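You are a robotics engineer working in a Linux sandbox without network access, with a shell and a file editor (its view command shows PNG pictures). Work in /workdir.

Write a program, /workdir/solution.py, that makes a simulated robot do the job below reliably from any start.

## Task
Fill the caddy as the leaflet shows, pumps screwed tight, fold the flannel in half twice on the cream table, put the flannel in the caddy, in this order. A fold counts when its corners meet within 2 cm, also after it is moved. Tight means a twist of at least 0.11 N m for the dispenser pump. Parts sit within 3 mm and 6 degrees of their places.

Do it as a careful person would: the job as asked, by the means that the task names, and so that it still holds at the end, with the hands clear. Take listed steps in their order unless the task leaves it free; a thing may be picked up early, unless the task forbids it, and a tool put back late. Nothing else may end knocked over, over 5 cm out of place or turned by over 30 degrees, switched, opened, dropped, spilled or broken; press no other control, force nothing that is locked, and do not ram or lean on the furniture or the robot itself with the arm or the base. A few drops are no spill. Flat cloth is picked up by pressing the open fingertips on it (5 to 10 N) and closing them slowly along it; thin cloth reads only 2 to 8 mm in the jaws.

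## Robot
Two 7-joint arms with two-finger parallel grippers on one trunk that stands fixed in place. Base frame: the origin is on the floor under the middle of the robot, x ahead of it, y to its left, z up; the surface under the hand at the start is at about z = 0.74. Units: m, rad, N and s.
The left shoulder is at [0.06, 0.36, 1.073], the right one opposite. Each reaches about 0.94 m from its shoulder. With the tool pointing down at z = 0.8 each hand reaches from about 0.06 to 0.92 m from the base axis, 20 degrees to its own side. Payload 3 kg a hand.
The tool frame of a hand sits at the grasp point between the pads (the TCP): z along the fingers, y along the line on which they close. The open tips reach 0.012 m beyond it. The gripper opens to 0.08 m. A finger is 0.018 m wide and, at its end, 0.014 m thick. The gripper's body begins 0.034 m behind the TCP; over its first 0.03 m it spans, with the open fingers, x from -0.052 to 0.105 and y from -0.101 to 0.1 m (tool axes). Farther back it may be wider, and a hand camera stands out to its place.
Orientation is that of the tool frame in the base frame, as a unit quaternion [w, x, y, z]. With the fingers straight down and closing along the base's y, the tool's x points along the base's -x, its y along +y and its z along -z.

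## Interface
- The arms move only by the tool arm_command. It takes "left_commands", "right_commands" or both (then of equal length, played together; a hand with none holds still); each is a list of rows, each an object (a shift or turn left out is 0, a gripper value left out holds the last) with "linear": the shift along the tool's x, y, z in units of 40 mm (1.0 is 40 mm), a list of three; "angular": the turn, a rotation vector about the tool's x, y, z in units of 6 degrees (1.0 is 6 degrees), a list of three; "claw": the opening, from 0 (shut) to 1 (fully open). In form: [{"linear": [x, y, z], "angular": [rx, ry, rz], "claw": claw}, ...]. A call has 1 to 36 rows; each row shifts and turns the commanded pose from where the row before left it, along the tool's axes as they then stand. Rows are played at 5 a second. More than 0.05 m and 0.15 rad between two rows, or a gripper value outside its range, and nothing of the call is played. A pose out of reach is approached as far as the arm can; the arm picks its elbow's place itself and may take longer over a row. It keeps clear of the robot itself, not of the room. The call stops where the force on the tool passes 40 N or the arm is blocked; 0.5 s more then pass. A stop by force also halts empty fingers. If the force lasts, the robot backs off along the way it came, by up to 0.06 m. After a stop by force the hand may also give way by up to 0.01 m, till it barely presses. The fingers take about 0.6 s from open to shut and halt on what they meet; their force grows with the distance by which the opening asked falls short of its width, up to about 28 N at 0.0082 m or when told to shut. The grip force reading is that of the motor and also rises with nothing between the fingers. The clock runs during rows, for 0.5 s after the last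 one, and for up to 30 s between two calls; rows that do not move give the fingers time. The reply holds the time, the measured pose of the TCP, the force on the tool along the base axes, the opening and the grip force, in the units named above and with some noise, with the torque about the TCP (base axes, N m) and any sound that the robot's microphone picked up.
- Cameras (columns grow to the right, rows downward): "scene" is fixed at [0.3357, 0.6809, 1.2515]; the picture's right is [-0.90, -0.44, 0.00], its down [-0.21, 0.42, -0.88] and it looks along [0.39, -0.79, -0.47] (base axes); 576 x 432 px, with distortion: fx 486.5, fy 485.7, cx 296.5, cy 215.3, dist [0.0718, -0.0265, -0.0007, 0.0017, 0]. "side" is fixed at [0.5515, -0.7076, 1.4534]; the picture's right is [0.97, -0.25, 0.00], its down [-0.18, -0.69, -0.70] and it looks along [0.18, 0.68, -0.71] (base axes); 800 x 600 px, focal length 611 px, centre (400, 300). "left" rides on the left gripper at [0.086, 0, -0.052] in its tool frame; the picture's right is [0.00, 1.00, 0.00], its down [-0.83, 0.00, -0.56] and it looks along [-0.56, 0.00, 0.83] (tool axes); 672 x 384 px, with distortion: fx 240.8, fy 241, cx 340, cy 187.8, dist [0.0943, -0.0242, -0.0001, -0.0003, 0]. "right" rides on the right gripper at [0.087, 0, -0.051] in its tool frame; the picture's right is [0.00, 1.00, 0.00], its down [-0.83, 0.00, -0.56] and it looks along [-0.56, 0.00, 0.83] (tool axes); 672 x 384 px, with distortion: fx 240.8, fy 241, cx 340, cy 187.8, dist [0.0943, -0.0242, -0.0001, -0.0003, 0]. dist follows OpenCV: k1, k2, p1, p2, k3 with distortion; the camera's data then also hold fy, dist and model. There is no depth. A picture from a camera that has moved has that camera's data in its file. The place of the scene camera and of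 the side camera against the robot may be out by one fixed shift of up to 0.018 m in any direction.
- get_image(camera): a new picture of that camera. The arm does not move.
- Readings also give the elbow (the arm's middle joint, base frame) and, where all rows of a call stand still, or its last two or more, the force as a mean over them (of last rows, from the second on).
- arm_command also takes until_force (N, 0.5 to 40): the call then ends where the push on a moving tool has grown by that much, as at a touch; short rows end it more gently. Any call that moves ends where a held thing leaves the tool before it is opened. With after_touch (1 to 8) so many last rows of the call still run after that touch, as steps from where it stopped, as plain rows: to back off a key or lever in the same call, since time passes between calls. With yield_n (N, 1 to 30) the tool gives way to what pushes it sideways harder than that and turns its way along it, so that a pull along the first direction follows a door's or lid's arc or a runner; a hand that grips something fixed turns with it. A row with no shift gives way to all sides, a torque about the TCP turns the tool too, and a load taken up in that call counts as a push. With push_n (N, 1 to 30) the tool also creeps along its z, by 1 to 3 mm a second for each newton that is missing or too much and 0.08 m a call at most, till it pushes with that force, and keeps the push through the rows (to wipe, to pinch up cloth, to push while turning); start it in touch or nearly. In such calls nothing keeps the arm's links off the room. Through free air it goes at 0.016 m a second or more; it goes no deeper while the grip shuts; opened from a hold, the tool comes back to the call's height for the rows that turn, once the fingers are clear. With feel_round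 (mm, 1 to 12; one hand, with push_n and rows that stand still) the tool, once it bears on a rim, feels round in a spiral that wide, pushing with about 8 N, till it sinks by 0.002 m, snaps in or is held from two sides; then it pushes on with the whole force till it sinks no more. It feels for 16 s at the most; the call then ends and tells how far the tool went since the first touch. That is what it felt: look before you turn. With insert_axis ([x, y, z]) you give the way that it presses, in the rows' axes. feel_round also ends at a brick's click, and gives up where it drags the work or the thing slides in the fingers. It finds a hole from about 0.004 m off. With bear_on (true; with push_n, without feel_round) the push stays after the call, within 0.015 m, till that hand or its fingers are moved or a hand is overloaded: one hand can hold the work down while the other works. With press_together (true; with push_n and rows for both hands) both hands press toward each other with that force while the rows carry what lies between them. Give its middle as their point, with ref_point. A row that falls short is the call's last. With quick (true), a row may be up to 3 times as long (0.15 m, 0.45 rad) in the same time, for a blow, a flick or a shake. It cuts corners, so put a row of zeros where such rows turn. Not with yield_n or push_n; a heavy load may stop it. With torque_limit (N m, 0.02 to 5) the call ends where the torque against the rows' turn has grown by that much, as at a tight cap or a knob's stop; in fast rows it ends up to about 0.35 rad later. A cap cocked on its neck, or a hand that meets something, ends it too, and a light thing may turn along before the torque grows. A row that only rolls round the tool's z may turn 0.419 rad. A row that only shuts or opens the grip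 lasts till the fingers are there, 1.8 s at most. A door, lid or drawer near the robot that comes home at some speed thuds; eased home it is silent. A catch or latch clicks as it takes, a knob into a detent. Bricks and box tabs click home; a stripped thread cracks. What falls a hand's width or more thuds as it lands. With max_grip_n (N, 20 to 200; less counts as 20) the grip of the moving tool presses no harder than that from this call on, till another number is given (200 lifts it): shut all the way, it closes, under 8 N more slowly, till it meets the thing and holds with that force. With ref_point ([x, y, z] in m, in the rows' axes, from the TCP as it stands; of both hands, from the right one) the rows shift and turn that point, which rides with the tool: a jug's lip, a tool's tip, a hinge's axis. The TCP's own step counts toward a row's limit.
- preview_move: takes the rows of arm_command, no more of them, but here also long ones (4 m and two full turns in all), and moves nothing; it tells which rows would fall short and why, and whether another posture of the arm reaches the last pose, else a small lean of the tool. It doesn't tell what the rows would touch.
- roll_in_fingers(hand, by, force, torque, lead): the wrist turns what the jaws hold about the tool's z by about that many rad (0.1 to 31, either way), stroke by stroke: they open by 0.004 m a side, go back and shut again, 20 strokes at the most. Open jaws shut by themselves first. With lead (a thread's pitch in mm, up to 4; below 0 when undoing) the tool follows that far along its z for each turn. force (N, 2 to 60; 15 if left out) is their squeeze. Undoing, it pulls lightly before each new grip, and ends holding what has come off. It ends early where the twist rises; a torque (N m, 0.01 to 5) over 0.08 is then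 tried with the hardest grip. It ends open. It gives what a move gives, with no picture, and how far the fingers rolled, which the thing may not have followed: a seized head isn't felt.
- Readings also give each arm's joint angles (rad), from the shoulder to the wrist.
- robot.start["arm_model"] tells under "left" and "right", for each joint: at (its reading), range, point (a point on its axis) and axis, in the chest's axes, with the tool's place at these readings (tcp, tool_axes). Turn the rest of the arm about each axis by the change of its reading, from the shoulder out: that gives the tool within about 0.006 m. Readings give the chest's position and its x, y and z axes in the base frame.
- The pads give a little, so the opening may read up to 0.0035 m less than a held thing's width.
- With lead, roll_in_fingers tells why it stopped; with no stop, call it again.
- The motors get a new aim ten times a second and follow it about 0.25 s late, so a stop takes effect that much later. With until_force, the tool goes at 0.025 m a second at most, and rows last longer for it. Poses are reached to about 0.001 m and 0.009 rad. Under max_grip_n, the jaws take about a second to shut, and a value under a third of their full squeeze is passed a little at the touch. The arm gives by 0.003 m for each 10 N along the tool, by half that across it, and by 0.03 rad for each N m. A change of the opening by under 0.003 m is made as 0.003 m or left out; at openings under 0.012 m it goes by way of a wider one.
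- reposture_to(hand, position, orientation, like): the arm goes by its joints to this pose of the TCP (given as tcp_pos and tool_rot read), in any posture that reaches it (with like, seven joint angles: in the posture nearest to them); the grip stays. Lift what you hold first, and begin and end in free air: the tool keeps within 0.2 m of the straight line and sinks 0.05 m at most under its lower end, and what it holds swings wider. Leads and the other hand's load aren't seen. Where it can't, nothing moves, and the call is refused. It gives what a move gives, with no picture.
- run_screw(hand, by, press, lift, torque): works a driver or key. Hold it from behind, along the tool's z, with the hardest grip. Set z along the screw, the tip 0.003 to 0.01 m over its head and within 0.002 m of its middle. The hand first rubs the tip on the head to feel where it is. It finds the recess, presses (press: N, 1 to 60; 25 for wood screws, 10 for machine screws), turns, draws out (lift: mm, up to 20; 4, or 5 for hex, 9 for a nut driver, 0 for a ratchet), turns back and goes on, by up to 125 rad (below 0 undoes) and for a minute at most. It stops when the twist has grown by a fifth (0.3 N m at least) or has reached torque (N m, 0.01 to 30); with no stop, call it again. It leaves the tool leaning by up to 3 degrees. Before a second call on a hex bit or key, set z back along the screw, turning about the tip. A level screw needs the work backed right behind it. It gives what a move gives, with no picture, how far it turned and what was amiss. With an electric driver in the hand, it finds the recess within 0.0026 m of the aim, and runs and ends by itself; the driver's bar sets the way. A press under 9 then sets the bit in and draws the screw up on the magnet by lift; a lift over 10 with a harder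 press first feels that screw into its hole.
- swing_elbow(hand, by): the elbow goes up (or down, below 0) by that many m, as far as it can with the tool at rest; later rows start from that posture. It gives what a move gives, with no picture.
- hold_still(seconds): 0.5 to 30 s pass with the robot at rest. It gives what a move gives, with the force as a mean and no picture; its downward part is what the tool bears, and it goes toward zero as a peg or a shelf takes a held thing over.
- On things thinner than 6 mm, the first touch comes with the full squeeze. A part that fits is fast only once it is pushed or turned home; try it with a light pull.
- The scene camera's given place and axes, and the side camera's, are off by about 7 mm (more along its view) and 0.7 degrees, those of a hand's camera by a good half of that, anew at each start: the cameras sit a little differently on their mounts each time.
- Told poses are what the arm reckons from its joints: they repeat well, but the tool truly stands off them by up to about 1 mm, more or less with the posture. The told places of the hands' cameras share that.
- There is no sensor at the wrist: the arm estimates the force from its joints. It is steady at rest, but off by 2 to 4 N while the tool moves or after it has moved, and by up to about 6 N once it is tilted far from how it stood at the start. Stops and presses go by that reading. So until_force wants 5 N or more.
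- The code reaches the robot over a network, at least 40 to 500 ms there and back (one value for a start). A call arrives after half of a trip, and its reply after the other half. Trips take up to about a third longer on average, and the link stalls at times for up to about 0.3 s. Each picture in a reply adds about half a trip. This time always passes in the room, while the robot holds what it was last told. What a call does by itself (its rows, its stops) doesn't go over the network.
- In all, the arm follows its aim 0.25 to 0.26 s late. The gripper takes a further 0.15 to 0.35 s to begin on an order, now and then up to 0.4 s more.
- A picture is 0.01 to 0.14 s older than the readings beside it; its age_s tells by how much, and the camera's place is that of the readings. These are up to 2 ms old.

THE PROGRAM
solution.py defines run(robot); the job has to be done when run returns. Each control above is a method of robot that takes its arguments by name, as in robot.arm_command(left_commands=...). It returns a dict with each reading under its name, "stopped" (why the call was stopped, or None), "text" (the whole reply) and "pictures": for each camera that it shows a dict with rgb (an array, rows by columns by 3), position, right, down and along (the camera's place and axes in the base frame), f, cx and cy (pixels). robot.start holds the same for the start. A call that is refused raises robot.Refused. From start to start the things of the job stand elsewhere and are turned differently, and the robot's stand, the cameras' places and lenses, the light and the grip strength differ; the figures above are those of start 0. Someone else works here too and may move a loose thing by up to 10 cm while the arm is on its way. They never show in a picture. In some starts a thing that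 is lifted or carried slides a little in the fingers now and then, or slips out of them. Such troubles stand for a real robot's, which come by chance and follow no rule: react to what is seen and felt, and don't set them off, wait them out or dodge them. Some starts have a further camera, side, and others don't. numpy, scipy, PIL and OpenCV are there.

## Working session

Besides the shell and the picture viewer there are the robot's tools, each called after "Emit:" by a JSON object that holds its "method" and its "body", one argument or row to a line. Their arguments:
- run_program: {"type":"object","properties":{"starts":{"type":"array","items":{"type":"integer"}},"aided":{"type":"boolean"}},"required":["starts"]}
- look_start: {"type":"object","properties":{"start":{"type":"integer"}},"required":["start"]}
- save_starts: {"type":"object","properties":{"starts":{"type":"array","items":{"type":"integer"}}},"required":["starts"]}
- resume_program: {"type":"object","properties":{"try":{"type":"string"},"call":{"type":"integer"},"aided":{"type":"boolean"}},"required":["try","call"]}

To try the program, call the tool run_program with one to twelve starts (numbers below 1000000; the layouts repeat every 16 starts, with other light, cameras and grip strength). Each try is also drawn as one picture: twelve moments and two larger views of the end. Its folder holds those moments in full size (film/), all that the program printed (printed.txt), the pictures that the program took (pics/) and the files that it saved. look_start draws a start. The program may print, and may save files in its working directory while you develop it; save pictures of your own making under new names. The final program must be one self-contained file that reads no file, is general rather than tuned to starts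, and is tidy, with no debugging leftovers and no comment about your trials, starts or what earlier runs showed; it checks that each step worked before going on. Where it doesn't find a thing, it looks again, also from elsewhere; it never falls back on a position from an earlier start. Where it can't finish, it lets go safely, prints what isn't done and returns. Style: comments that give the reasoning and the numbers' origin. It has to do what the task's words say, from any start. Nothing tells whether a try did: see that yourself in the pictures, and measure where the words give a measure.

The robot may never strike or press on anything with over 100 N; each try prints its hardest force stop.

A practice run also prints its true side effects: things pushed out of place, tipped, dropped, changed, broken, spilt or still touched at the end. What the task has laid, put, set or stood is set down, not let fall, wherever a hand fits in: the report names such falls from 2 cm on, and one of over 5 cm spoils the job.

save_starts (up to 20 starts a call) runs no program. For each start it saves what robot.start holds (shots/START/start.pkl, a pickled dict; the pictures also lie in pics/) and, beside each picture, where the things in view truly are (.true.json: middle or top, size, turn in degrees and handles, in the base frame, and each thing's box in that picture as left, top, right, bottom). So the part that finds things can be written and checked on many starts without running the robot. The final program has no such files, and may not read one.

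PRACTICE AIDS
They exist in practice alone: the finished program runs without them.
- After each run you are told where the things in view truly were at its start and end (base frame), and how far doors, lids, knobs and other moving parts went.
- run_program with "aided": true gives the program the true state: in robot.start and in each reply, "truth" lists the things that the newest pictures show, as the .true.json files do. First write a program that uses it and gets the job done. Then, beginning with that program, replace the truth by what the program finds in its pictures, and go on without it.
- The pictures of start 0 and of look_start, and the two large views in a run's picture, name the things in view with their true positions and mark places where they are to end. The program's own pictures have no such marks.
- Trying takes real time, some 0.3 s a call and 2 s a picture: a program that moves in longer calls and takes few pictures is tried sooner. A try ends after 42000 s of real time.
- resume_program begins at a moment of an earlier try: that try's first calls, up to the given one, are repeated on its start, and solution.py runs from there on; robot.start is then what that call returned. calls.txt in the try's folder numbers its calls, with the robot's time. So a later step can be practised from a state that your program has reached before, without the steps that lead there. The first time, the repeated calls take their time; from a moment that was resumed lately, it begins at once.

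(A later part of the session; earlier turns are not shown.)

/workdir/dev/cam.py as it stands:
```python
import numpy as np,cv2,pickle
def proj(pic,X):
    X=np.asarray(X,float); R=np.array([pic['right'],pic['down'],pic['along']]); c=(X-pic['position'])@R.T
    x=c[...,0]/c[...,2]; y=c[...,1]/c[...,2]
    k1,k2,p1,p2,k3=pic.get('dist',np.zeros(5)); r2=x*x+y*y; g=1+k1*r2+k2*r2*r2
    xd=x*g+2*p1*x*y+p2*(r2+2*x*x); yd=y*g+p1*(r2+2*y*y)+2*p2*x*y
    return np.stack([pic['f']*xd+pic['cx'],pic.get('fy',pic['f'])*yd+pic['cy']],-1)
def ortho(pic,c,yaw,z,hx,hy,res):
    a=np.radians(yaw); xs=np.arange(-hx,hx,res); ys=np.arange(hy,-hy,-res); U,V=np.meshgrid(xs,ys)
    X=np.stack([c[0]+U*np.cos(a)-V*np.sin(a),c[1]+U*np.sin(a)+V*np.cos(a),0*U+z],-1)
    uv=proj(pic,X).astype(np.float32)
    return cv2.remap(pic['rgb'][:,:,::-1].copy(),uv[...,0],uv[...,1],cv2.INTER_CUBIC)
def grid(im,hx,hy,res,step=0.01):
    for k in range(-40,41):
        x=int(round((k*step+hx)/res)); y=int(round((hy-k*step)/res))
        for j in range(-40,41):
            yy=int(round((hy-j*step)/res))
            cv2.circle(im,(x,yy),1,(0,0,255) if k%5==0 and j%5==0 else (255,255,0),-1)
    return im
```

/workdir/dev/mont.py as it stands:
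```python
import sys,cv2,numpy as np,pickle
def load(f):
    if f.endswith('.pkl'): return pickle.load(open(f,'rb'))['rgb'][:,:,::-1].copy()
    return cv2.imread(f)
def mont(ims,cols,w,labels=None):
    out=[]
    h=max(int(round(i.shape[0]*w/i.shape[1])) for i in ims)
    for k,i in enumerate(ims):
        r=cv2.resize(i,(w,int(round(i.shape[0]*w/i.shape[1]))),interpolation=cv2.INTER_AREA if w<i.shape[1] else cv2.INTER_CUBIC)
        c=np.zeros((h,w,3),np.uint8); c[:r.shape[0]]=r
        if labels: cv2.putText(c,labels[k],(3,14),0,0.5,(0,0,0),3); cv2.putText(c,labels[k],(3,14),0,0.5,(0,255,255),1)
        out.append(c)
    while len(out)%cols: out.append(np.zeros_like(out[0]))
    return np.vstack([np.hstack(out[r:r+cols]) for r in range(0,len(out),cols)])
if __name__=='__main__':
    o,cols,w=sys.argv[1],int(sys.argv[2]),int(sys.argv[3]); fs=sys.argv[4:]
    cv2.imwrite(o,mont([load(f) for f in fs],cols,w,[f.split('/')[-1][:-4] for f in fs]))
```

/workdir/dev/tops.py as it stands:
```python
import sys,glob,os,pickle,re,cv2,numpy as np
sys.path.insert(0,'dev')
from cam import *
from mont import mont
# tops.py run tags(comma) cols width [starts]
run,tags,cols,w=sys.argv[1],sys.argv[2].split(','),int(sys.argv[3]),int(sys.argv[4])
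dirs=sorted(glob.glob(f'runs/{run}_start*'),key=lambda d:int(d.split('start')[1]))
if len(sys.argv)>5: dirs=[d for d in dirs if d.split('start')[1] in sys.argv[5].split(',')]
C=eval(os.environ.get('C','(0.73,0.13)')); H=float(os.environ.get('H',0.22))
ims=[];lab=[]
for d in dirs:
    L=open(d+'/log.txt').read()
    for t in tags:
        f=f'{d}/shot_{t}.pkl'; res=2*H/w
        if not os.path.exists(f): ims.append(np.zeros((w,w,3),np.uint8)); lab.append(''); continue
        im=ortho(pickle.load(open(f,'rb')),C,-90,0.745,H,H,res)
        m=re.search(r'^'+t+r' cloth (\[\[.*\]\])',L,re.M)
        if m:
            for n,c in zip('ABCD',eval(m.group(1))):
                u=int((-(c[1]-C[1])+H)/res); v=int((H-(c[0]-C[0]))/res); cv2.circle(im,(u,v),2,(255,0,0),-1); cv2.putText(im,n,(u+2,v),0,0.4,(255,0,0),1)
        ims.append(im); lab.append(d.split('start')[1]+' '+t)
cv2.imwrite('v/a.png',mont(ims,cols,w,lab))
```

```bash
cd /workdir; for s in 0 4 8 5; do echo == $s; grep -v ' shot ' runs/008_start$s/log.txt | sed 's/np.float64//g' | cut -c1-190; done
```

```text
== 0
cwd /workdir/runs/008_start0
0 {'op': 0.04, 'outer': 0.008, 'anchor': 0, 'lean': 0} {'z': 0.016, 'lean': 0, 'anchor': 1, 'op': None}
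#1 t=3.0 left joints allow a turn about the tool's z of: [3.316, -3.491] right joints allow a turn about the tool's z of: [2.618, -3.316]
#2 t=4.3 left joints allow a turn about the tool's z of: [3.316, -3.491]
#3 t=12.1 left joints allow a turn about the tool's z of: [3.316, -3.491]
bring w 0.0082
#4 t=17.9 left joints allow a turn about the tool's z of: [6.283, -0.175]
#5 t=18.8 left joints allow a turn about the tool's z of: [6.283, -0.175]
#6 t=20.4 left joints allow a turn about the tool's z of: [6.283, -0.175]
#7 t=24.4 left joints allow a turn about the tool's z of: [4.189, -2.094] right joints allow a turn about the tool's z of: [2.618, -3.316]
#8 t=25.6 left joints allow a turn about the tool's z of: [4.189, -2.094]
brought cloth [[0.597, 0.228, 0.743], [0.762, 0.282, 0.743], [0.861, 0.112, 0.743], [0.637, -0.02, 0.743]] open 0.6 top 0.783 #9 t=25.6
hem 0.2512050954897213 9.162347045721717
#10 t=29.0 left joints allow a turn about the tool's z of: [3.142, -3.665] right joints allow a turn about the tool's z of: [3.491, -2.967]
#13 t=30.6 left joints allow a turn about the tool's z of: [3.142, -3.84] right joints allow a turn about the tool's z of: [3.491, -2.967]
#14 t=31.8 left joints allow a turn about the tool's z of: [3.142, -3.84] right joints allow a turn about the tool's z of: [3.491, -2.967]
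#15 t=40.2 left joints allow a turn about the tool's z of: [3.142, -3.84] right joints allow a turn about the tool's z of: [3.491, -2.967]
#16 t=41.7 left joints allow a turn about the tool's z of: [3.142, -3.84] right joints allow a turn about the tool's z of: [3.491, -2.967]
pinch {'op': 0.04, 'outer': 0.008, 'anchor': 0, 'lean': 0} F [(3.8), (4.5)] [(3.9), (4.1)] w [0.0071, 0.0069] [0.0029, 0.0069]
#19 t=46.3 left joints allow a turn about the tool's z of: [2.793, -4.014] right joints allow a turn about the tool's z of: [3.491, -2.793]
hang cloth [[0.866, 0.241, 0.995], [0.85, 0.231, 0.758], [0.91, -0.006, 0.789], [0.868, -0.006, 0.979]] open 0.14 top 1.022 #19 t=46.3
#20 t=50.1 left joints allow a turn about the tool's z of: [2.967, -4.014] right joints allow a turn about the tool's z of: [3.316, -3.142]
laid cloth [[0.646, 0.24, 0.746], [0.862, 0.235, 0.749], [0.848, -0.038, 0.743], [0.631, -0.015, 0.743]] open 0.8 top 0.775 #20 t=50.1
tcp [0.6485 0.222  0.762 ] [ 0.6478 -0.0035  0.762 ] depth 0.048
#22 t=52.1 left joints allow a turn about the tool's z of: [2.967, -4.014] right joints allow a turn about the tool's z of: [3.316, -3.142]
opened cloth [[0.621, 0.246, 0.743], [0.862, 0.235, 0.749], [0.848, -0.038, 0.743], [0.6, -0.004, 0.743]] open 0.83 top 0.776 #22 t=52.1
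#23 t=55.9 left joints allow a turn about the tool's z of: [4.189, -2.094] right joints allow a turn about the tool's z of: [2.618, -3.316]
#24 t=57.1 left joints allow a turn about the tool's z of: [4.189, -2.094]
spread cloth [[0.621, 0.246, 0.743], [0.862, 0.235, 0.749], [0.848, -0.038, 0.743], [0.6, -0.004, 0.743]] open 0.83 top 0.776 #25 t=57.1
hem 0.25088044961694406 -4.801573349873749
#26 t=60.7 left joints allow a turn about the tool's z of: [2.793, -4.014] right joints allow a turn about the tool's z of: [3.316, -3.142]
#29 t=62.3 left joints allow a turn about the tool's z of: [2.793, -4.189] right joints allow a turn about the tool's z of: [3.316, -3.316]
#30 t=63.5 left joints allow a turn about the tool's z of: [2.793, -4.189] right joints allow a turn about the tool's z of: [3.316, -3.316]
#31 t=71.7 left joints allow a turn about the tool's z of: [2.793, -4.189] right joints allow a turn about the tool's z of: [3.316, -3.316]
#32 t=73.2 left joints allow a turn about the tool's z of: [2.793, -4.189] right joints allow a turn about the tool's z of: [3.316, -3.316]
pinch {'op': 0.04, 'outer': 0.008, 'anchor': 0, 'lean': 0} F [(5.7), (6.0)] [(5.9), (4.1)] w [0.0082, 0.0067] [0.0042, 0.0065]
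#35 t=77.0 left joints allow a turn about the tool's z of: [2.269, -3.316] right joints allow a turn about the tool's z of: [3.142, -3.142]
hang2 cloth [[0.599, 0.238, 0.99], [0.632, 0.239, 0.779], [0.624, -0.035, 0.78], [0.598, -0.013, 0.993]] open 0.14 top 1.023 #35 t=77.0
#36 t=81.2 left joints allow a turn about the tool's z of: [2.793, -3.84] right joints allow a turn about the tool's z of: [3.316, -2.967]
half cloth [[0.705, 0.238, 0.786], [0.613, 0.24, 0.743], [0.616, -0.037, 0.743], [0.705, -0.012, 0.785]] open 0.6 top 0.815 #36 t=81.2
#39 t=83.1 left joints allow a turn about the tool's z of: [2.793, -4.014] right joints allow a turn about the tool's z of: [3.491, -2.967]
near cloth [[0.65, 0.23, 0.759], [0.613, 0.24, 0.743], [0.616, -0.037, 0.743], [0.652, -0.02, 0.76]] open 0.53 top 0.789 #39 t=83.1
#42 t=84.7 left joints allow a turn about the tool's z of: [2.967, -4.014] right joints allow a turn about the tool's z of: [3.491, -3.142]
placed cloth [[0.633, 0.231, 0.748], [0.612, 0.24, 0.743], [0.613, -0.037, 0.743], [0.634, -0.02, 0.748]] open 0.49 top 0.773 #42 t=84.7
tcp [0.649  0.2147 0.7682] [ 0.6518 -0.0109  0.7676] depth 0.048
#43 t=86.5 left joints allow a turn about the tool's z of: [2.967, -4.014] right joints allow a turn about the tool's z of: [3.491, -3.142]
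opened cloth [[0.611, 0.231, 0.749], [0.611, 0.24, 0.743], [0.613, -0.037, 0.743], [0.628, -0.018, 0.749]] open 0.49 top 0.771 #43 t=86.5
#44 t=90.5 left joints allow a turn about the tool's z of: [4.189, -1.745] right joints allow a turn about the tool's z of: [2.618, -3.316]
#45 t=91.7 left joints allow a turn about the tool's z of: [4.189, -1.745]
fold1 cloth [[0.611, 0.231, 0.749], [0.611, 0.24, 0.743], [0.613, -0.037, 0.743], [0.629, -0.019, 0.749]] open 0.49 top 0.775 #46 t=91.7
#47 t=93.8 left joints allow a turn about the tool's z of: [4.363, -2.443]
#49 t=95.3 left joints allow a turn about the tool's z of: [4.363, -2.443]
#50 t=96.5 left joints allow a turn about the tool's z of: [4.363, -2.618]
#51 t=98.7 left joints allow a turn about the tool's z of: [4.363, -2.443]
#52 t=99.7 left joints allow a turn about the tool's z of: [4.363, -2.443]
pinch {'op': 0.045, 'outer': -0.004, 'anchor': 1, 'lean': 11, 'd': 0.05} F [(4.6)] [(4.7)] w [0.0097] [0.0095]
#54 t=100.9 left joints allow a turn about the tool's z of: [4.538, -2.269]
lift2 cloth [[0.606, 0.199, 0.83], [0.622, 0.215, 0.806], [0.613, -0.035, 0.743], [0.63, -0.016, 0.749]] open 0.43 top 0.83 #54 t=100.9
w 0.0088
#55 t=104.1 left joints allow a turn about the tool's z of: [4.538, -1.92]
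arc2 cloth [[0.613, 0.02, 0.826], [0.627, 0.036, 0.799], [0.613, -0.035, 0.743], [0.63, -0.016, 0.749]] open 0.23 top 0.826 #55 t=104.1
#57 t=105.9 left joints allow a turn about the tool's z of: [4.712, -1.92]
placed2 cloth [[0.614, 0.005, 0.796], [0.627, 0.025, 0.774], [0.608, -0.03, 0.743], [0.625, -0.012, 0.749]] open 0.23 top 0.796 #57 t=105.9
tcp [0.6705 0.0037 0.7788] depth 0.040999999999999995
#59 t=107.9 left joints allow a turn about the tool's z of: [4.712, -1.92]
opened2 cloth [[0.608, -0.047, 0.775], [0.618, -0.035, 0.786], [0.608, -0.03, 0.743], [0.624, -0.012, 0.749]] open 0.26 top 0.786 #59 t=107.9
#60 t=109.9 left joints allow a turn about the tool's z of: [4.189, -1.745] right joints allow a turn about the tool's z of: [2.618, -3.316]
#61 t=111.2 left joints allow a turn about the tool's z of: [4.189, -1.745]
fold2 cloth [[0.608, -0.049, 0.749], [0.615, -0.04, 0.772], [0.608, -0.03, 0.743], [0.623, -0.012, 0.749]] open 0.27 top 0.776 #62 t=111.2
#63 t=114.1 left joints allow a turn about the tool's z of: [4.363, -1.92] right joints allow a turn about the tool's z of: [2.443, -4.014]
#64 t=116.3 right joints allow a turn about the tool's z of: [2.793, -4.014]
#66 t=117.7 right joints allow a turn about the tool's z of: [2.793, -4.014]
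#67 t=118.9 right joints allow a turn about the tool's z of: [2.793, -4.014]
#68 t=124.4 right joints allow a turn about the tool's z of: [2.793, -4.014]
#69 t=125.5 right joints allow a turn about the tool's z of: [2.793, -4.014]
pinch {'op': 0.078, 'outer': 0, 'anchor': 0, 'lean': 0} F [(18.9)] [(29.9)] w [0.0183] [0.016]
#71 t=128.7 right joints allow a turn about the tool's z of: [2.443, -3.84]
carried cloth [[0.63, -0.013, 0.943], [0.653, -0.004, 0.956], [0.628, 0.03, 0.752], [0.66, 0.013, 0.932]] open 0.15 top 0.956 #71 t=128.7
#74 t=132.8 right joints allow a turn about the tool's z of: [2.793, -4.014]
laid3 cloth [[0.595, -0.047, 0.774], [0.617, -0.038, 0.787], [0.614, 0.029, 0.743], [0.625, -0.021, 0.763]] open 0.2 top 0.797 #74 t=132.8
#75 t=135.8 right joints allow a turn about the tool's z of: [2.793, -4.014]
opened3 cloth [[0.602, -0.053, 0.766], [0.609, -0.039, 0.787], [0.615, 0.03, 0.743], [0.636, -0.007, 0.743]] open 0.22 top 0.792 #75 t=135.8
#76 t=139.6 left joints allow a turn about the tool's z of: [4.189, -1.745] right joints allow a turn about the tool's z of: [2.618, -3.316]
#77 t=140.4 left joints allow a turn about the tool's z of: [4.189, -1.745]
end cloth [[0.603, -0.054, 0.764], [0.608, -0.038, 0.787], [0.615, 0.03, 0.743], [0.636, -0.007, 0.743]] open 0.22 top 0.791 #78 t=140.4
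== 4
cwd /workdir/runs/008_start4
1 {'op': 0.032, 'outer': 0.008, 'anchor': 1, 'lean': 0} {'z': 0.01, 'lean': 0, 'anchor': 1, 'op': None}
#1 t=3.2 left joints allow a turn about the tool's z of: [3.316, -3.491] right joints allow a turn about the tool's z of: [2.618, -3.316]
#2 t=4.4 left joints allow a turn about the tool's z of: [3.316, -3.491]
#3 t=12.2 left joints allow a turn about the tool's z of: [3.316, -3.491]
bring w 0.0077
#4 t=17.9 left joints allow a turn about the tool's z of: [6.283, -0.175]
#5 t=18.6 left joints allow a turn about the tool's z of: [6.283, -0.175]
#6 t=20.2 left joints allow a turn about the tool's z of: [6.283, -0.175]
#7 t=24.2 left joints allow a turn about the tool's z of: [4.189, -2.094] right joints allow a turn about the tool's z of: [2.618, -3.316]
#8 t=25.4 left joints allow a turn about the tool's z of: [4.189, -2.094]
brought cloth [[0.597, 0.23, 0.743], [0.762, 0.282, 0.743], [0.861, 0.114, 0.743], [0.637, -0.02, 0.743]] open 0.6 top 0.786 #9 t=25.4
hem 0.25317977802344327 9.090276920822333
#10 t=28.7 left joints allow a turn about the tool's z of: [3.142, -3.665] right joints allow a turn about the tool's z of: [3.491, -2.967]
#13 t=30.3 left joints allow a turn about the tool's z of: [3.142, -3.84] right joints allow a turn about the tool's z of: [3.316, -2.967]
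#14 t=31.5 left joints allow a turn about the tool's z of: [3.142, -3.491] right joints allow a turn about the tool's z of: [3.142, -2.967]
#15 t=33.5 left joints allow a turn about the tool's z of: [3.142, -3.316] right joints allow a turn about the tool's z of: [3.142, -2.793]
#16 t=34.5 left joints allow a turn about the tool's z of: [3.142, -3.665] right joints allow a turn about the tool's z of: [3.491, -2.793]
pinch {'op': 0.032, 'outer': 0.008, 'anchor': 1, 'lean': 0} F [(6.0), (6.3)] [(4.2), (4.0)] w [0.004, 0.0056] [0.004, 0.0053]
#19 t=39.1 left joints allow a turn about the tool's z of: [2.793, -4.014] right joints allow a turn about the tool's z of: [3.491, -2.793]
hang cloth [[0.868, 0.241, 1.003], [0.849, 0.249, 0.763], [0.859, -0.016, 0.764], [0.854, 0.007, 0.983]] open 0.18 top 1.018 #19 t=39.1
#20 t=43.1 left joints allow a turn about the tool's z of: [2.967, -4.014] right joints allow a turn about the tool's z of: [3.316, -3.142]
laid cloth [[0.639, 0.242, 0.743], [0.877, 0.25, 0.749], [0.878, -0.026, 0.743], [0.635, 0.008, 0.741]] open 0.96 top 0.757 #20 t=43.1
tcp [0.641  0.2225 0.7578] [ 0.6413 -0.002   0.7595] depth 0.04
#22 t=45.5 left joints allow a turn about the tool's z of: [2.967, -4.014] right joints allow a turn about the tool's z of: [3.316, -3.142]
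opened cloth [[0.607, 0.244, 0.743], [0.877, 0.25, 0.749], [0.878, -0.026, 0.743], [0.636, 0.007, 0.741]] open 0.98 top 0.758 #22 t=45.5
#23 t=49.4 left joints allow a turn about the tool's z of: [4.189, -2.094] right joints allow a turn about the tool's z of: [2.618, -3.316]
#24 t=51.1 left joints allow a turn about the tool's z of: [4.189, -2.094]
spread cloth [[0.605, 0.245, 0.743], [0.877, 0.25, 0.749], [0.878, -0.026, 0.743], [0.628, 0.005, 0.743]] open 1.0 top 0.758 #25 t=51.1
hem 0.24109956449566639 5.474128200609215
#26 t=54.4 left joints allow a turn about the tool's z of: [2.967, -3.84] right joints allow a turn about the tool's z of: [3.491, -2.967]
#29 t=56.0 left joints allow a turn about the tool's z of: [2.967, -3.84] right joints allow a turn about the tool's z of: [3.491, -2.967]
#30 t=57.2 left joints allow a turn about the tool's z of: [2.967, -3.84] right joints allow a turn about the tool's z of: [3.316, -2.967]
#31 t=59.2 left joints allow a turn about the tool's z of: [2.967, -3.84] right joints allow a turn about the tool's z of: [3.316, -2.967]
#32 t=60.4 left joints allow a turn about the tool's z of: [2.967, -3.84] right joints allow a turn about the tool's z of: [3.491, -2.967] stopped in row 2 (right hand): the held th
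pinch {'op': 0.032, 'outer': 0.008, 'anchor': 1, 'lean': 0} F [(3.9), (9.3)] [(4.4), (8.4)] w [0.0, 0.0046] [0.0, 0.0]
#35 t=61.6 left joints allow a turn about the tool's z of: [2.967, -3.84] right joints allow a turn about the tool's z of: [3.491, -2.967]
#36 t=63.4 left joints allow a turn about the tool's z of: [2.967, -4.014] right joints allow a turn about the tool's z of: [3.491, -2.967]
#37 t=64.4 left joints allow a turn about the tool's z of: [2.967, -3.84] right joints allow a turn about the tool's z of: [3.491, -2.967]
hem 0.2510497958573159 1.1411992555871393
#38 t=65.4 left joints allow a turn about the tool's z of: [2.967, -4.014] right joints allow a turn about the tool's z of: [3.316, -3.142]
#41 t=66.8 left joints allow a turn about the tool's z of: [2.967, -4.014] right joints allow a turn about the tool's z of: [3.316, -3.142]
#42 t=68.5 left joints allow a turn about the tool's z of: [2.967, -4.014] right joints allow a turn about the tool's z of: [3.316, -3.142]
#43 t=77.4 left joints allow a turn about the tool's z of: [2.967, -4.014] right joints allow a turn about the tool's z of: [3.316, -3.142]
#44 t=78.9 left joints allow a turn about the tool's z of: [2.967, -4.014] right joints allow a turn about the tool's z of: [3.316, -3.142]
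pinch {'op': 0.04, 'outer': 0.008, 'anchor': 0, 'lean': 0} F [(4.6), (6.3)] [(4.9), (8.8)] w [0.0077, 0.0078] [0.0048, 0.003]
#47 t=82.5 left joints allow a turn about the tool's z of: [2.269, -3.316] right joints allow a turn about the tool's z of: [3.142, -3.142]
hang2 cloth [[0.601, 0.238, 0.99], [0.625, 0.223, 0.779], [0.619, -0.053, 0.797], [0.592, -0.018, 0.974]] open 0.15 top 1.018 #47 t=82.5
#48 t=86.5 left joints allow a turn about the tool's z of: [2.793, -3.84] right joints allow a turn about the tool's z of: [3.316, -2.967]
half cloth [[0.706, 0.238, 0.785], [0.615, 0.221, 0.743], [0.632, -0.056, 0.743], [0.699, -0.019, 0.766]] open 0.57 top 0.811 #48 t=86.5
< truncated lines 139-218 >
... joints allow a turn about the tool's z of: [3.491, -3.316]
#32 t=78.0 left joints allow a turn about the tool's z of: [2.967, -4.189] right joints allow a turn about the tool's z of: [3.491, -3.316]
#33 t=79.2 left joints allow a turn about the tool's z of: [2.967, -4.189] right joints allow a turn about the tool's z of: [3.491, -3.316]
pinch {'op': 0.045, 'outer': -0.003, 'anchor': 0, 'lean': 6} F [(7.8), (4.7)] [(4.8), (2.2)] w [0.0068, 0.0067] [0.006, 0.0062]
#36 t=83.6 left joints allow a turn about the tool's z of: [2.269, -3.316] right joints allow a turn about the tool's z of: [3.142, -3.142]
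hang2 cloth [[0.607, 0.244, 1.017], [0.623, 0.244, 0.773], [0.617, -0.033, 0.773], [0.609, -0.022, 1.015]] open 0.09 top 1.032 #36 t=83.6
#37 t=87.8 left joints allow a turn about the tool's z of: [2.793, -3.84] right joints allow a turn about the tool's z of: [3.316, -2.967]
half cloth [[0.717, 0.246, 0.802], [0.617, 0.244, 0.743], [0.632, -0.034, 0.743], [0.719, -0.023, 0.801]] open 0.59 top 0.816 #37 t=87.8
#40 t=90.5 left joints allow a turn about the tool's z of: [2.967, -4.014] right joints allow a turn about the tool's z of: [3.491, -2.967]
near cloth [[0.66, 0.243, 0.778], [0.617, 0.244, 0.743], [0.632, -0.034, 0.743], [0.675, -0.026, 0.776]] open 0.52 top 0.791 #40 t=90.5
#43 t=92.7 left joints allow a turn about the tool's z of: [2.967, -4.014] right joints allow a turn about the tool's z of: [3.491, -2.967]
placed cloth [[0.646, 0.241, 0.76], [0.616, 0.244, 0.743], [0.629, -0.033, 0.743], [0.66, -0.026, 0.759]] open 0.52 top 0.774 #43 t=92.7
tcp [0.6486 0.2195 0.7676] [ 0.6607 -0.0069  0.7681] depth 0.041999999999999996
#44 t=94.8 left joints allow a turn about the tool's z of: [2.967, -4.014] right joints allow a turn about the tool's z of: [3.491, -3.142]
opened cloth [[0.617, 0.238, 0.749], [0.616, 0.244, 0.743], [0.628, -0.033, 0.743], [0.631, -0.027, 0.749]] open 0.52 top 0.762 #44 t=94.8
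#45 t=98.8 left joints allow a turn about the tool's z of: [4.189, -1.745] right joints allow a turn about the tool's z of: [2.618, -3.316]
#46 t=100.1 left joints allow a turn about the tool's z of: [4.189, -1.745]
fold1 cloth [[0.617, 0.238, 0.749], [0.616, 0.244, 0.743], [0.628, -0.033, 0.743], [0.631, -0.027, 0.749]] open 0.52 top 0.762 #47 t=100.1
#48 t=102.5 left joints allow a turn about the tool's z of: [4.538, -2.443]
#50 t=104.4 left joints allow a turn about the tool's z of: [4.363, -2.443]
#51 t=105.7 left joints allow a turn about the tool's z of: [4.363, -2.618]
#52 t=109.7 left joints allow a turn about the tool's z of: [4.363, -2.618]
#53 t=110.8 left joints allow a turn about the tool's z of: [4.363, -2.443]
pinch {'op': 0.045, 'outer': -0.004, 'anchor': 0, 'lean': 11, 'd': 0.03} F [(8.8)] [(5.7)] w [0.0094] [0.0092]
#55 t=112.6 left joints allow a turn about the tool's z of: [4.538, -2.443]
lift2 cloth [[0.619, 0.221, 0.824], [0.62, 0.224, 0.805], [0.622, -0.013, 0.743], [0.625, -0.009, 0.749]] open 0.45 top 0.826 #55 t=112.6
w 0.0091
#56 t=116.2 left joints allow a turn about the tool's z of: [4.712, -1.92]
arc2 cloth [[0.627, 0.022, 0.821], [0.628, 0.025, 0.802], [0.622, -0.013, 0.743], [0.625, -0.009, 0.749]] open 0.22 top 0.822 #56 t=116.2
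#58 t=118.4 left joints allow a turn about the tool's z of: [4.712, -1.92]
placed2 cloth [[0.625, 0.027, 0.783], [0.625, 0.03, 0.764], [0.623, -0.015, 0.743], [0.624, -0.012, 0.749]] open 0.22 top 0.787 #58 t=118.4
tcp [0.6527 0.0177 0.778 ] depth 0.040999999999999995
#60 t=120.8 left joints allow a turn about the tool's z of: [4.712, -1.92]
opened2 cloth [[0.616, 0.003, 0.791], [0.62, 0.018, 0.769], [0.623, -0.02, 0.743], [0.625, -0.017, 0.748]] open 0.23 top 0.792 #60 t=120.8
#61 t=123.0 left joints allow a turn about the tool's z of: [4.189, -1.745] right joints allow a turn about the tool's z of: [2.618, -3.316]
#62 t=124.3 left joints allow a turn about the tool's z of: [4.189, -1.745]
fold2 cloth [[0.634, -0.066, 0.743], [0.625, -0.053, 0.756], [0.623, -0.02, 0.743], [0.625, -0.017, 0.749]] open 0.3 top 0.777 #63 t=124.3
#64 t=127.7 left joints allow a turn about the tool's z of: [3.665, -1.92] right joints allow a turn about the tool's z of: [2.443, -3.84]
#65 t=129.9 right joints allow a turn about the tool's z of: [2.094, -4.538]
#67 t=131.6 right joints allow a turn about the tool's z of: [2.094, -4.538] stops so far: 1, the hardest at 40 N stopped in row 3 (right hand): the force on the tool passed its limi
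#68 t=133.4 right joints allow a turn about the tool's z of: [2.094, -4.538] stops so far: 1, the hardest at 40 N
#69 t=134.5 right joints allow a turn about the tool's z of: [2.094, -4.538] stops so far: 2, the hardest at 40 N stopped in row 2 (right hand): the force on the tool passed its limi
#70 t=136.2 right joints allow a turn about the tool's z of: [2.094, -4.538] stops so far: 2, the hardest at 40 N
#71 t=137.4 right joints allow a turn about the tool's z of: [2.094, -4.538] stops so far: 2, the hardest at 40 N
pinch {'op': 0.078, 'outer': -0.008, 'anchor': 1, 'lean': 13} F [(32.2)] [(0.5)] w [0.0] [0.0]
#73 t=141.0 right joints allow a turn about the tool's z of: [1.745, -4.363] stops so far: 2, the hardest at 40 N
carried cloth [[0.634, -0.066, 0.743], [0.625, -0.053, 0.756], [0.623, -0.02, 0.743], [0.625, -0.017, 0.749]] open 0.3 top 0.777 #73 t=141.0
#76 t=146.2 right joints allow a turn about the tool's z of: [1.92, -4.363] stops so far: 2, the hardest at 40 N
laid3 cloth [[0.634, -0.066, 0.743], [0.625, -0.053, 0.756], [0.623, -0.02, 0.743], [0.625, -0.017, 0.749]] open 0.3 top 0.777 #76 t=146.2
#77 t=148.6 right joints allow a turn about the tool's z of: [2.094, -4.363] stops so far: 2, the hardest at 40 N
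opened3 cloth [[0.634, -0.066, 0.743], [0.625, -0.053, 0.756], [0.623, -0.02, 0.743], [0.625, -0.017, 0.749]] open 0.3 top 0.777 #77 t=148.6
#78 t=152.6 left joints allow a turn about the tool's z of: [4.538, -1.745] right joints allow a turn about the tool's z of: [2.618, -3.316] stops so far: 2, the hardest at 40 N
#79 t=153.5 left joints allow a turn about the tool's z of: [4.538, -1.745] stops so far: 2, the hardest at 40 N
end cloth [[0.634, -0.066, 0.743], [0.625, -0.053, 0.756], [0.623, -0.02, 0.743], [0.625, -0.017, 0.749]] open 0.3 top 0.777 #80 t=153.5
== 5
cwd /workdir/runs/008_start5
2 {'op': 0.035, 'outer': -0.003, 'anchor': 1, 'lean': 7} {'z': 0.02, 'lean': 20, 'anchor': 0, 'op': 0.025}
#1 t=3.3 left joints allow a turn about the tool's z of: [3.316, -3.491] right joints allow a turn about the tool's z of: [2.618, -3.316]
#2 t=4.9 left joints allow a turn about the tool's z of: [3.316, -3.491]
#3 t=8.1 left joints allow a turn about the tool's z of: [3.316, -3.491]
bring w 0.005
#4 t=13.9 left joints allow a turn about the tool's z of: [6.283, -0.175]
#5 t=15.2 left joints allow a turn about the tool's z of: [6.283, -0.175]
#6 t=23.8 left joints allow a turn about the tool's z of: [6.283, -0.175]
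#7 t=28.1 left joints allow a turn about the tool's z of: [4.189, -2.094] right joints allow a turn about the tool's z of: [2.618, -3.316]
#8 t=29.3 left joints allow a turn about the tool's z of: [4.189, -2.094]
brought cloth [[0.597, 0.227, 0.743], [0.76, 0.282, 0.743], [0.863, 0.108, 0.743], [0.64, -0.022, 0.743]] open 0.59 top 0.786 #9 t=29.3
hem 0.2526855753698656 9.79781740785127
#10 t=33.1 left joints allow a turn about the tool's z of: [3.142, -3.84] right joints allow a turn about the tool's z of: [3.665, -2.967]
#13 t=35.6 left joints allow a turn about the tool's z of: [3.316, -3.84] right joints allow a turn about the tool's z of: [3.665, -2.967]
#14 t=37.6 left joints allow a turn about the tool's z of: [3.316, -3.84] right joints allow a turn about the tool's z of: [3.665, -2.967]
#15 t=39.9 left joints allow a turn about the tool's z of: [3.316, -3.84] right joints allow a turn about the tool's z of: [3.665, -2.967]
#16 t=41.6 left joints allow a turn about the tool's z of: [3.142, -3.84] right joints allow a turn about the tool's z of: [3.665, -2.967]
pinch {'op': 0.035, 'outer': -0.003, 'anchor': 1, 'lean': 7} F [(6.7), (4.8)] [(7.0), (4.1)] w [0.002, 0.0055] [0.002, 0.0032]
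#19 t=43.7 left joints allow a turn about the tool's z of: [3.142, -3.84] right joints allow a turn about the tool's z of: [3.665, -2.967]
#20 t=45.7 left joints allow a turn about the tool's z of: [3.316, -3.84] right joints allow a turn about the tool's z of: [3.665, -2.967]
#21 t=47.0 left joints allow a turn about the tool's z of: [3.316, -3.84] right joints allow a turn about the tool's z of: [3.665, -2.967]
hem 0.2535685311705694 8.16205760991302
#22 t=48.2 left joints allow a turn about the tool's z of: [3.142, -3.665] right joints allow a turn about the tool's z of: [3.491, -2.967]
#25 t=50.7 left joints allow a turn about the tool's z of: [3.142, -3.84] right joints allow a turn about the tool's z of: [3.491, -2.967]
#26 t=52.1 left joints allow a turn about the tool's z of: [3.142, -3.84] right joints allow a turn about the tool's z of: [3.491, -2.967]
#27 t=61.0 left joints allow a turn about the tool's z of: [3.142, -3.84] right joints allow a turn about the tool's z of: [3.491, -2.967]
#28 t=62.4 left joints allow a turn about the tool's z of: [3.142, -3.665] right joints allow a turn about the tool's z of: [3.491, -2.967]
pinch {'op': 0.04, 'outer': 0.008, 'anchor': 0, 'lean': 0} F [(7.1), (4.8)] [(7.2), (5.3)] w [0.0043, 0.004] [0.0043, 0.004]
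#31 t=68.0 left joints allow a turn about the tool's z of: [2.793, -4.014] right joints allow a turn about the tool's z of: [3.491, -2.793]
hang cloth [[0.869, 0.241, 0.979], [0.878, 0.249, 0.773], [0.907, -0.012, 0.784], [0.868, -0.011, 0.977]] open 0.14 top 1.016 #31 t=68.0
#32 t=72.0 left joints allow a turn about the tool's z of: [3.316, -4.363] right joints allow a turn about the tool's z of: [3.665, -3.491]
laid cloth [[0.652, 0.244, 0.742], [0.879, 0.257, 0.748], [0.879, -0.023, 0.743], [0.666, -0.018, 0.743]] open 0.85 top 0.771 #32 t=72.0
tcp [0.6484 0.2236 0.7687] [ 0.6474 -0.0031  0.7667] depth 0.048
#34 t=84.9 left joints allow a turn about the tool's z of: [3.316, -4.363] right joints allow a turn about the tool's z of: [3.665, -3.491]
opened cloth [[0.651, 0.248, 0.743], [0.879, 0.257, 0.748], [0.879, -0.023, 0.743], [0.666, -0.021, 0.743]] open 0.86 top 0.77 #34 t=84.9
#35 t=89.1 left joints allow a turn about the tool's z of: [4.014, -2.269] right joints allow a turn about the tool's z of: [2.443, -4.014]
#36 t=90.6 left joints allow a turn about the tool's z of: [4.014, -2.269]
spread cloth [[0.655, 0.249, 0.743], [0.879, 0.257, 0.748], [0.879, -0.023, 0.743], [0.666, -0.021, 0.743]] open 0.87 top 0.76 #37 t=90.6
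hem 0.27022398117117585 2.3329823019698495
#38 t=94.5 left joints allow a turn about the tool's z of: [2.967, -3.84] right joints allow a turn about the tool's z of: [3.316, -2.967]
#41 t=97.0 left joints allow a turn about the tool's z of: [2.967, -4.014] right joints allow a turn about the tool's z of: [2.967, -3.142]
#42 t=98.4 left joints allow a turn about the tool's z of: [2.967, -4.014] right joints allow a turn about the tool's z of: [2.967, -3.142]
#43 t=100.7 left joints allow a turn about the tool's z of: [2.967, -4.014] right joints allow a turn about the tool's z of: [2.967, -2.967]
#44 t=101.9 left joints allow a turn about the tool's z of: [2.967, -4.014] right joints allow a turn about the tool's z of: [3.142, -2.967]
pinch {'op': 0.035, 'outer': -0.003, 'anchor': 1, 'lean': 7} F [(13.7), (11.7)] [(10.4), (8.9)] w [0.006, 0.0] [0.0055, 0.0]
#47 t=104.1 left joints allow a turn about the tool's z of: [2.967, -4.014] right joints allow a turn about the tool's z of: [2.967, -2.967]
#48 t=106.2 left joints allow a turn about the tool's z of: [2.967, -4.014] right joints allow a turn about the tool's z of: [2.967, -3.142]
#49 t=107.4 left joints allow a turn about the tool's z of: [2.967, -3.84] right joints allow a turn about the tool's z of: [3.316, -2.967]
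hem 0.2743902330623304 -9.016048948010194
#50 t=108.8 left joints allow a turn about the tool's z of: [2.618, -4.014] right joints allow a turn about the tool's z of: [3.142, -3.142]
#53 t=111.3 left joints allow a turn about the tool's z of: [2.618, -4.014] right joints allow a turn about the tool's z of: [3.142, -3.142]
#54 t=112.9 left joints allow a turn about the tool's z of: [2.618, -4.014] right joints allow a turn about the tool's z of: [3.142, -3.142]
#55 t=121.3 left joints allow a turn about the tool's z of: [2.618, -4.014] right joints allow a turn about the tool's z of: [3.142, -3.142]
#56 t=123.0 left joints allow a turn about the tool's z of: [2.618, -4.014] right joints allow a turn about the tool's z of: [3.142, -3.142]
pinch {'op': 0.04, 'outer': 0.008, 'anchor': 0, 'lean': 0} F [(8.8), (6.6)] [(8.0), (7.2)] w [0.0, 0.008] [0.0, 0.004]
#59 t=125.3 left joints allow a turn about the tool's z of: [2.618, -4.014] right joints allow a turn about the tool's z of: [3.142, -3.142]
#60 t=127.4 left joints allow a turn about the tool's z of: [2.618, -4.014] right joints allow a turn about the tool's z of: [3.142, -3.142]
#61 t=128.6 left joints allow a turn about the tool's z of: [2.618, -4.014] right joints allow a turn about the tool's z of: [3.142, -3.142]
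hem 0.2724151243965724 -15.107544581195427
#62 t=130.3 left joints allow a turn about the tool's z of: [2.443, -4.014] right joints allow a turn about the tool's z of: [3.142, -3.316]
#65 t=133.0 left joints allow a turn about the tool's z of: [2.443, -4.014] right joints allow a turn about the tool's z of: [3.142, -3.316]
#66 t=134.4 left joints allow a turn about the tool's z of: [2.443, -4.189] right joints allow a turn about the tool's z of: [3.142, -3.316]
#67 t=142.6 left joints allow a turn about the tool's z of: [2.443, -4.189] right joints allow a turn about the tool's z of: [3.142, -3.316]
#68 t=143.8 left joints allow a turn about the tool's z of: [2.443, -4.014] right joints allow a turn about the tool's z of: [3.142, -3.316]
pinch {'op': 0.04, 'outer': 0.014, 'anchor': 0, 'lean': 0} F [(7.2), (6.0)] [(4.4), (4.6)] w [0.0, 0.003] [0.0, 0.003]
#71 t=146.2 left joints allow a turn about the tool's z of: [2.443, -4.014] right joints allow a turn about the tool's z of: [3.142, -3.316]
#72 t=148.2 left joints allow a turn about the tool's z of: [2.443, -4.189] right joints allow a turn about the tool's z of: [3.142, -3.316]
#73 t=149.4 left joints allow a turn about the tool's z of: [2.443, -4.189] right joints allow a turn about the tool's z of: [3.142, -3.316]
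Traceback (most recent call last):
  File "solution.py", line 634, in run
    fold1(S,A,V,Rl); c=over(S,A,'fold1'); print(gaps(c)[:2],end=' ')
    ~~~~~^^^^^^^^^^
  File "solution.py", line 590, in fold1
    V,half=take(S,A,None,V,'b'); depth=V['op']+V['outer']; ztd=0.755+0.277-depth
           ~~~~^^^^^^^^^^^^^^^^
  File "solution.py", line 574, in take
    raise Trouble('no pinch')
<run_path>.Trouble: no pinch
```

```bash
cd /workdir; C="(0.73,0.10)" python3 dev/tops.py 008 brought,spread,fold1,fold2,end 5 330 0,4,8,5
```

```text
(no output)
```

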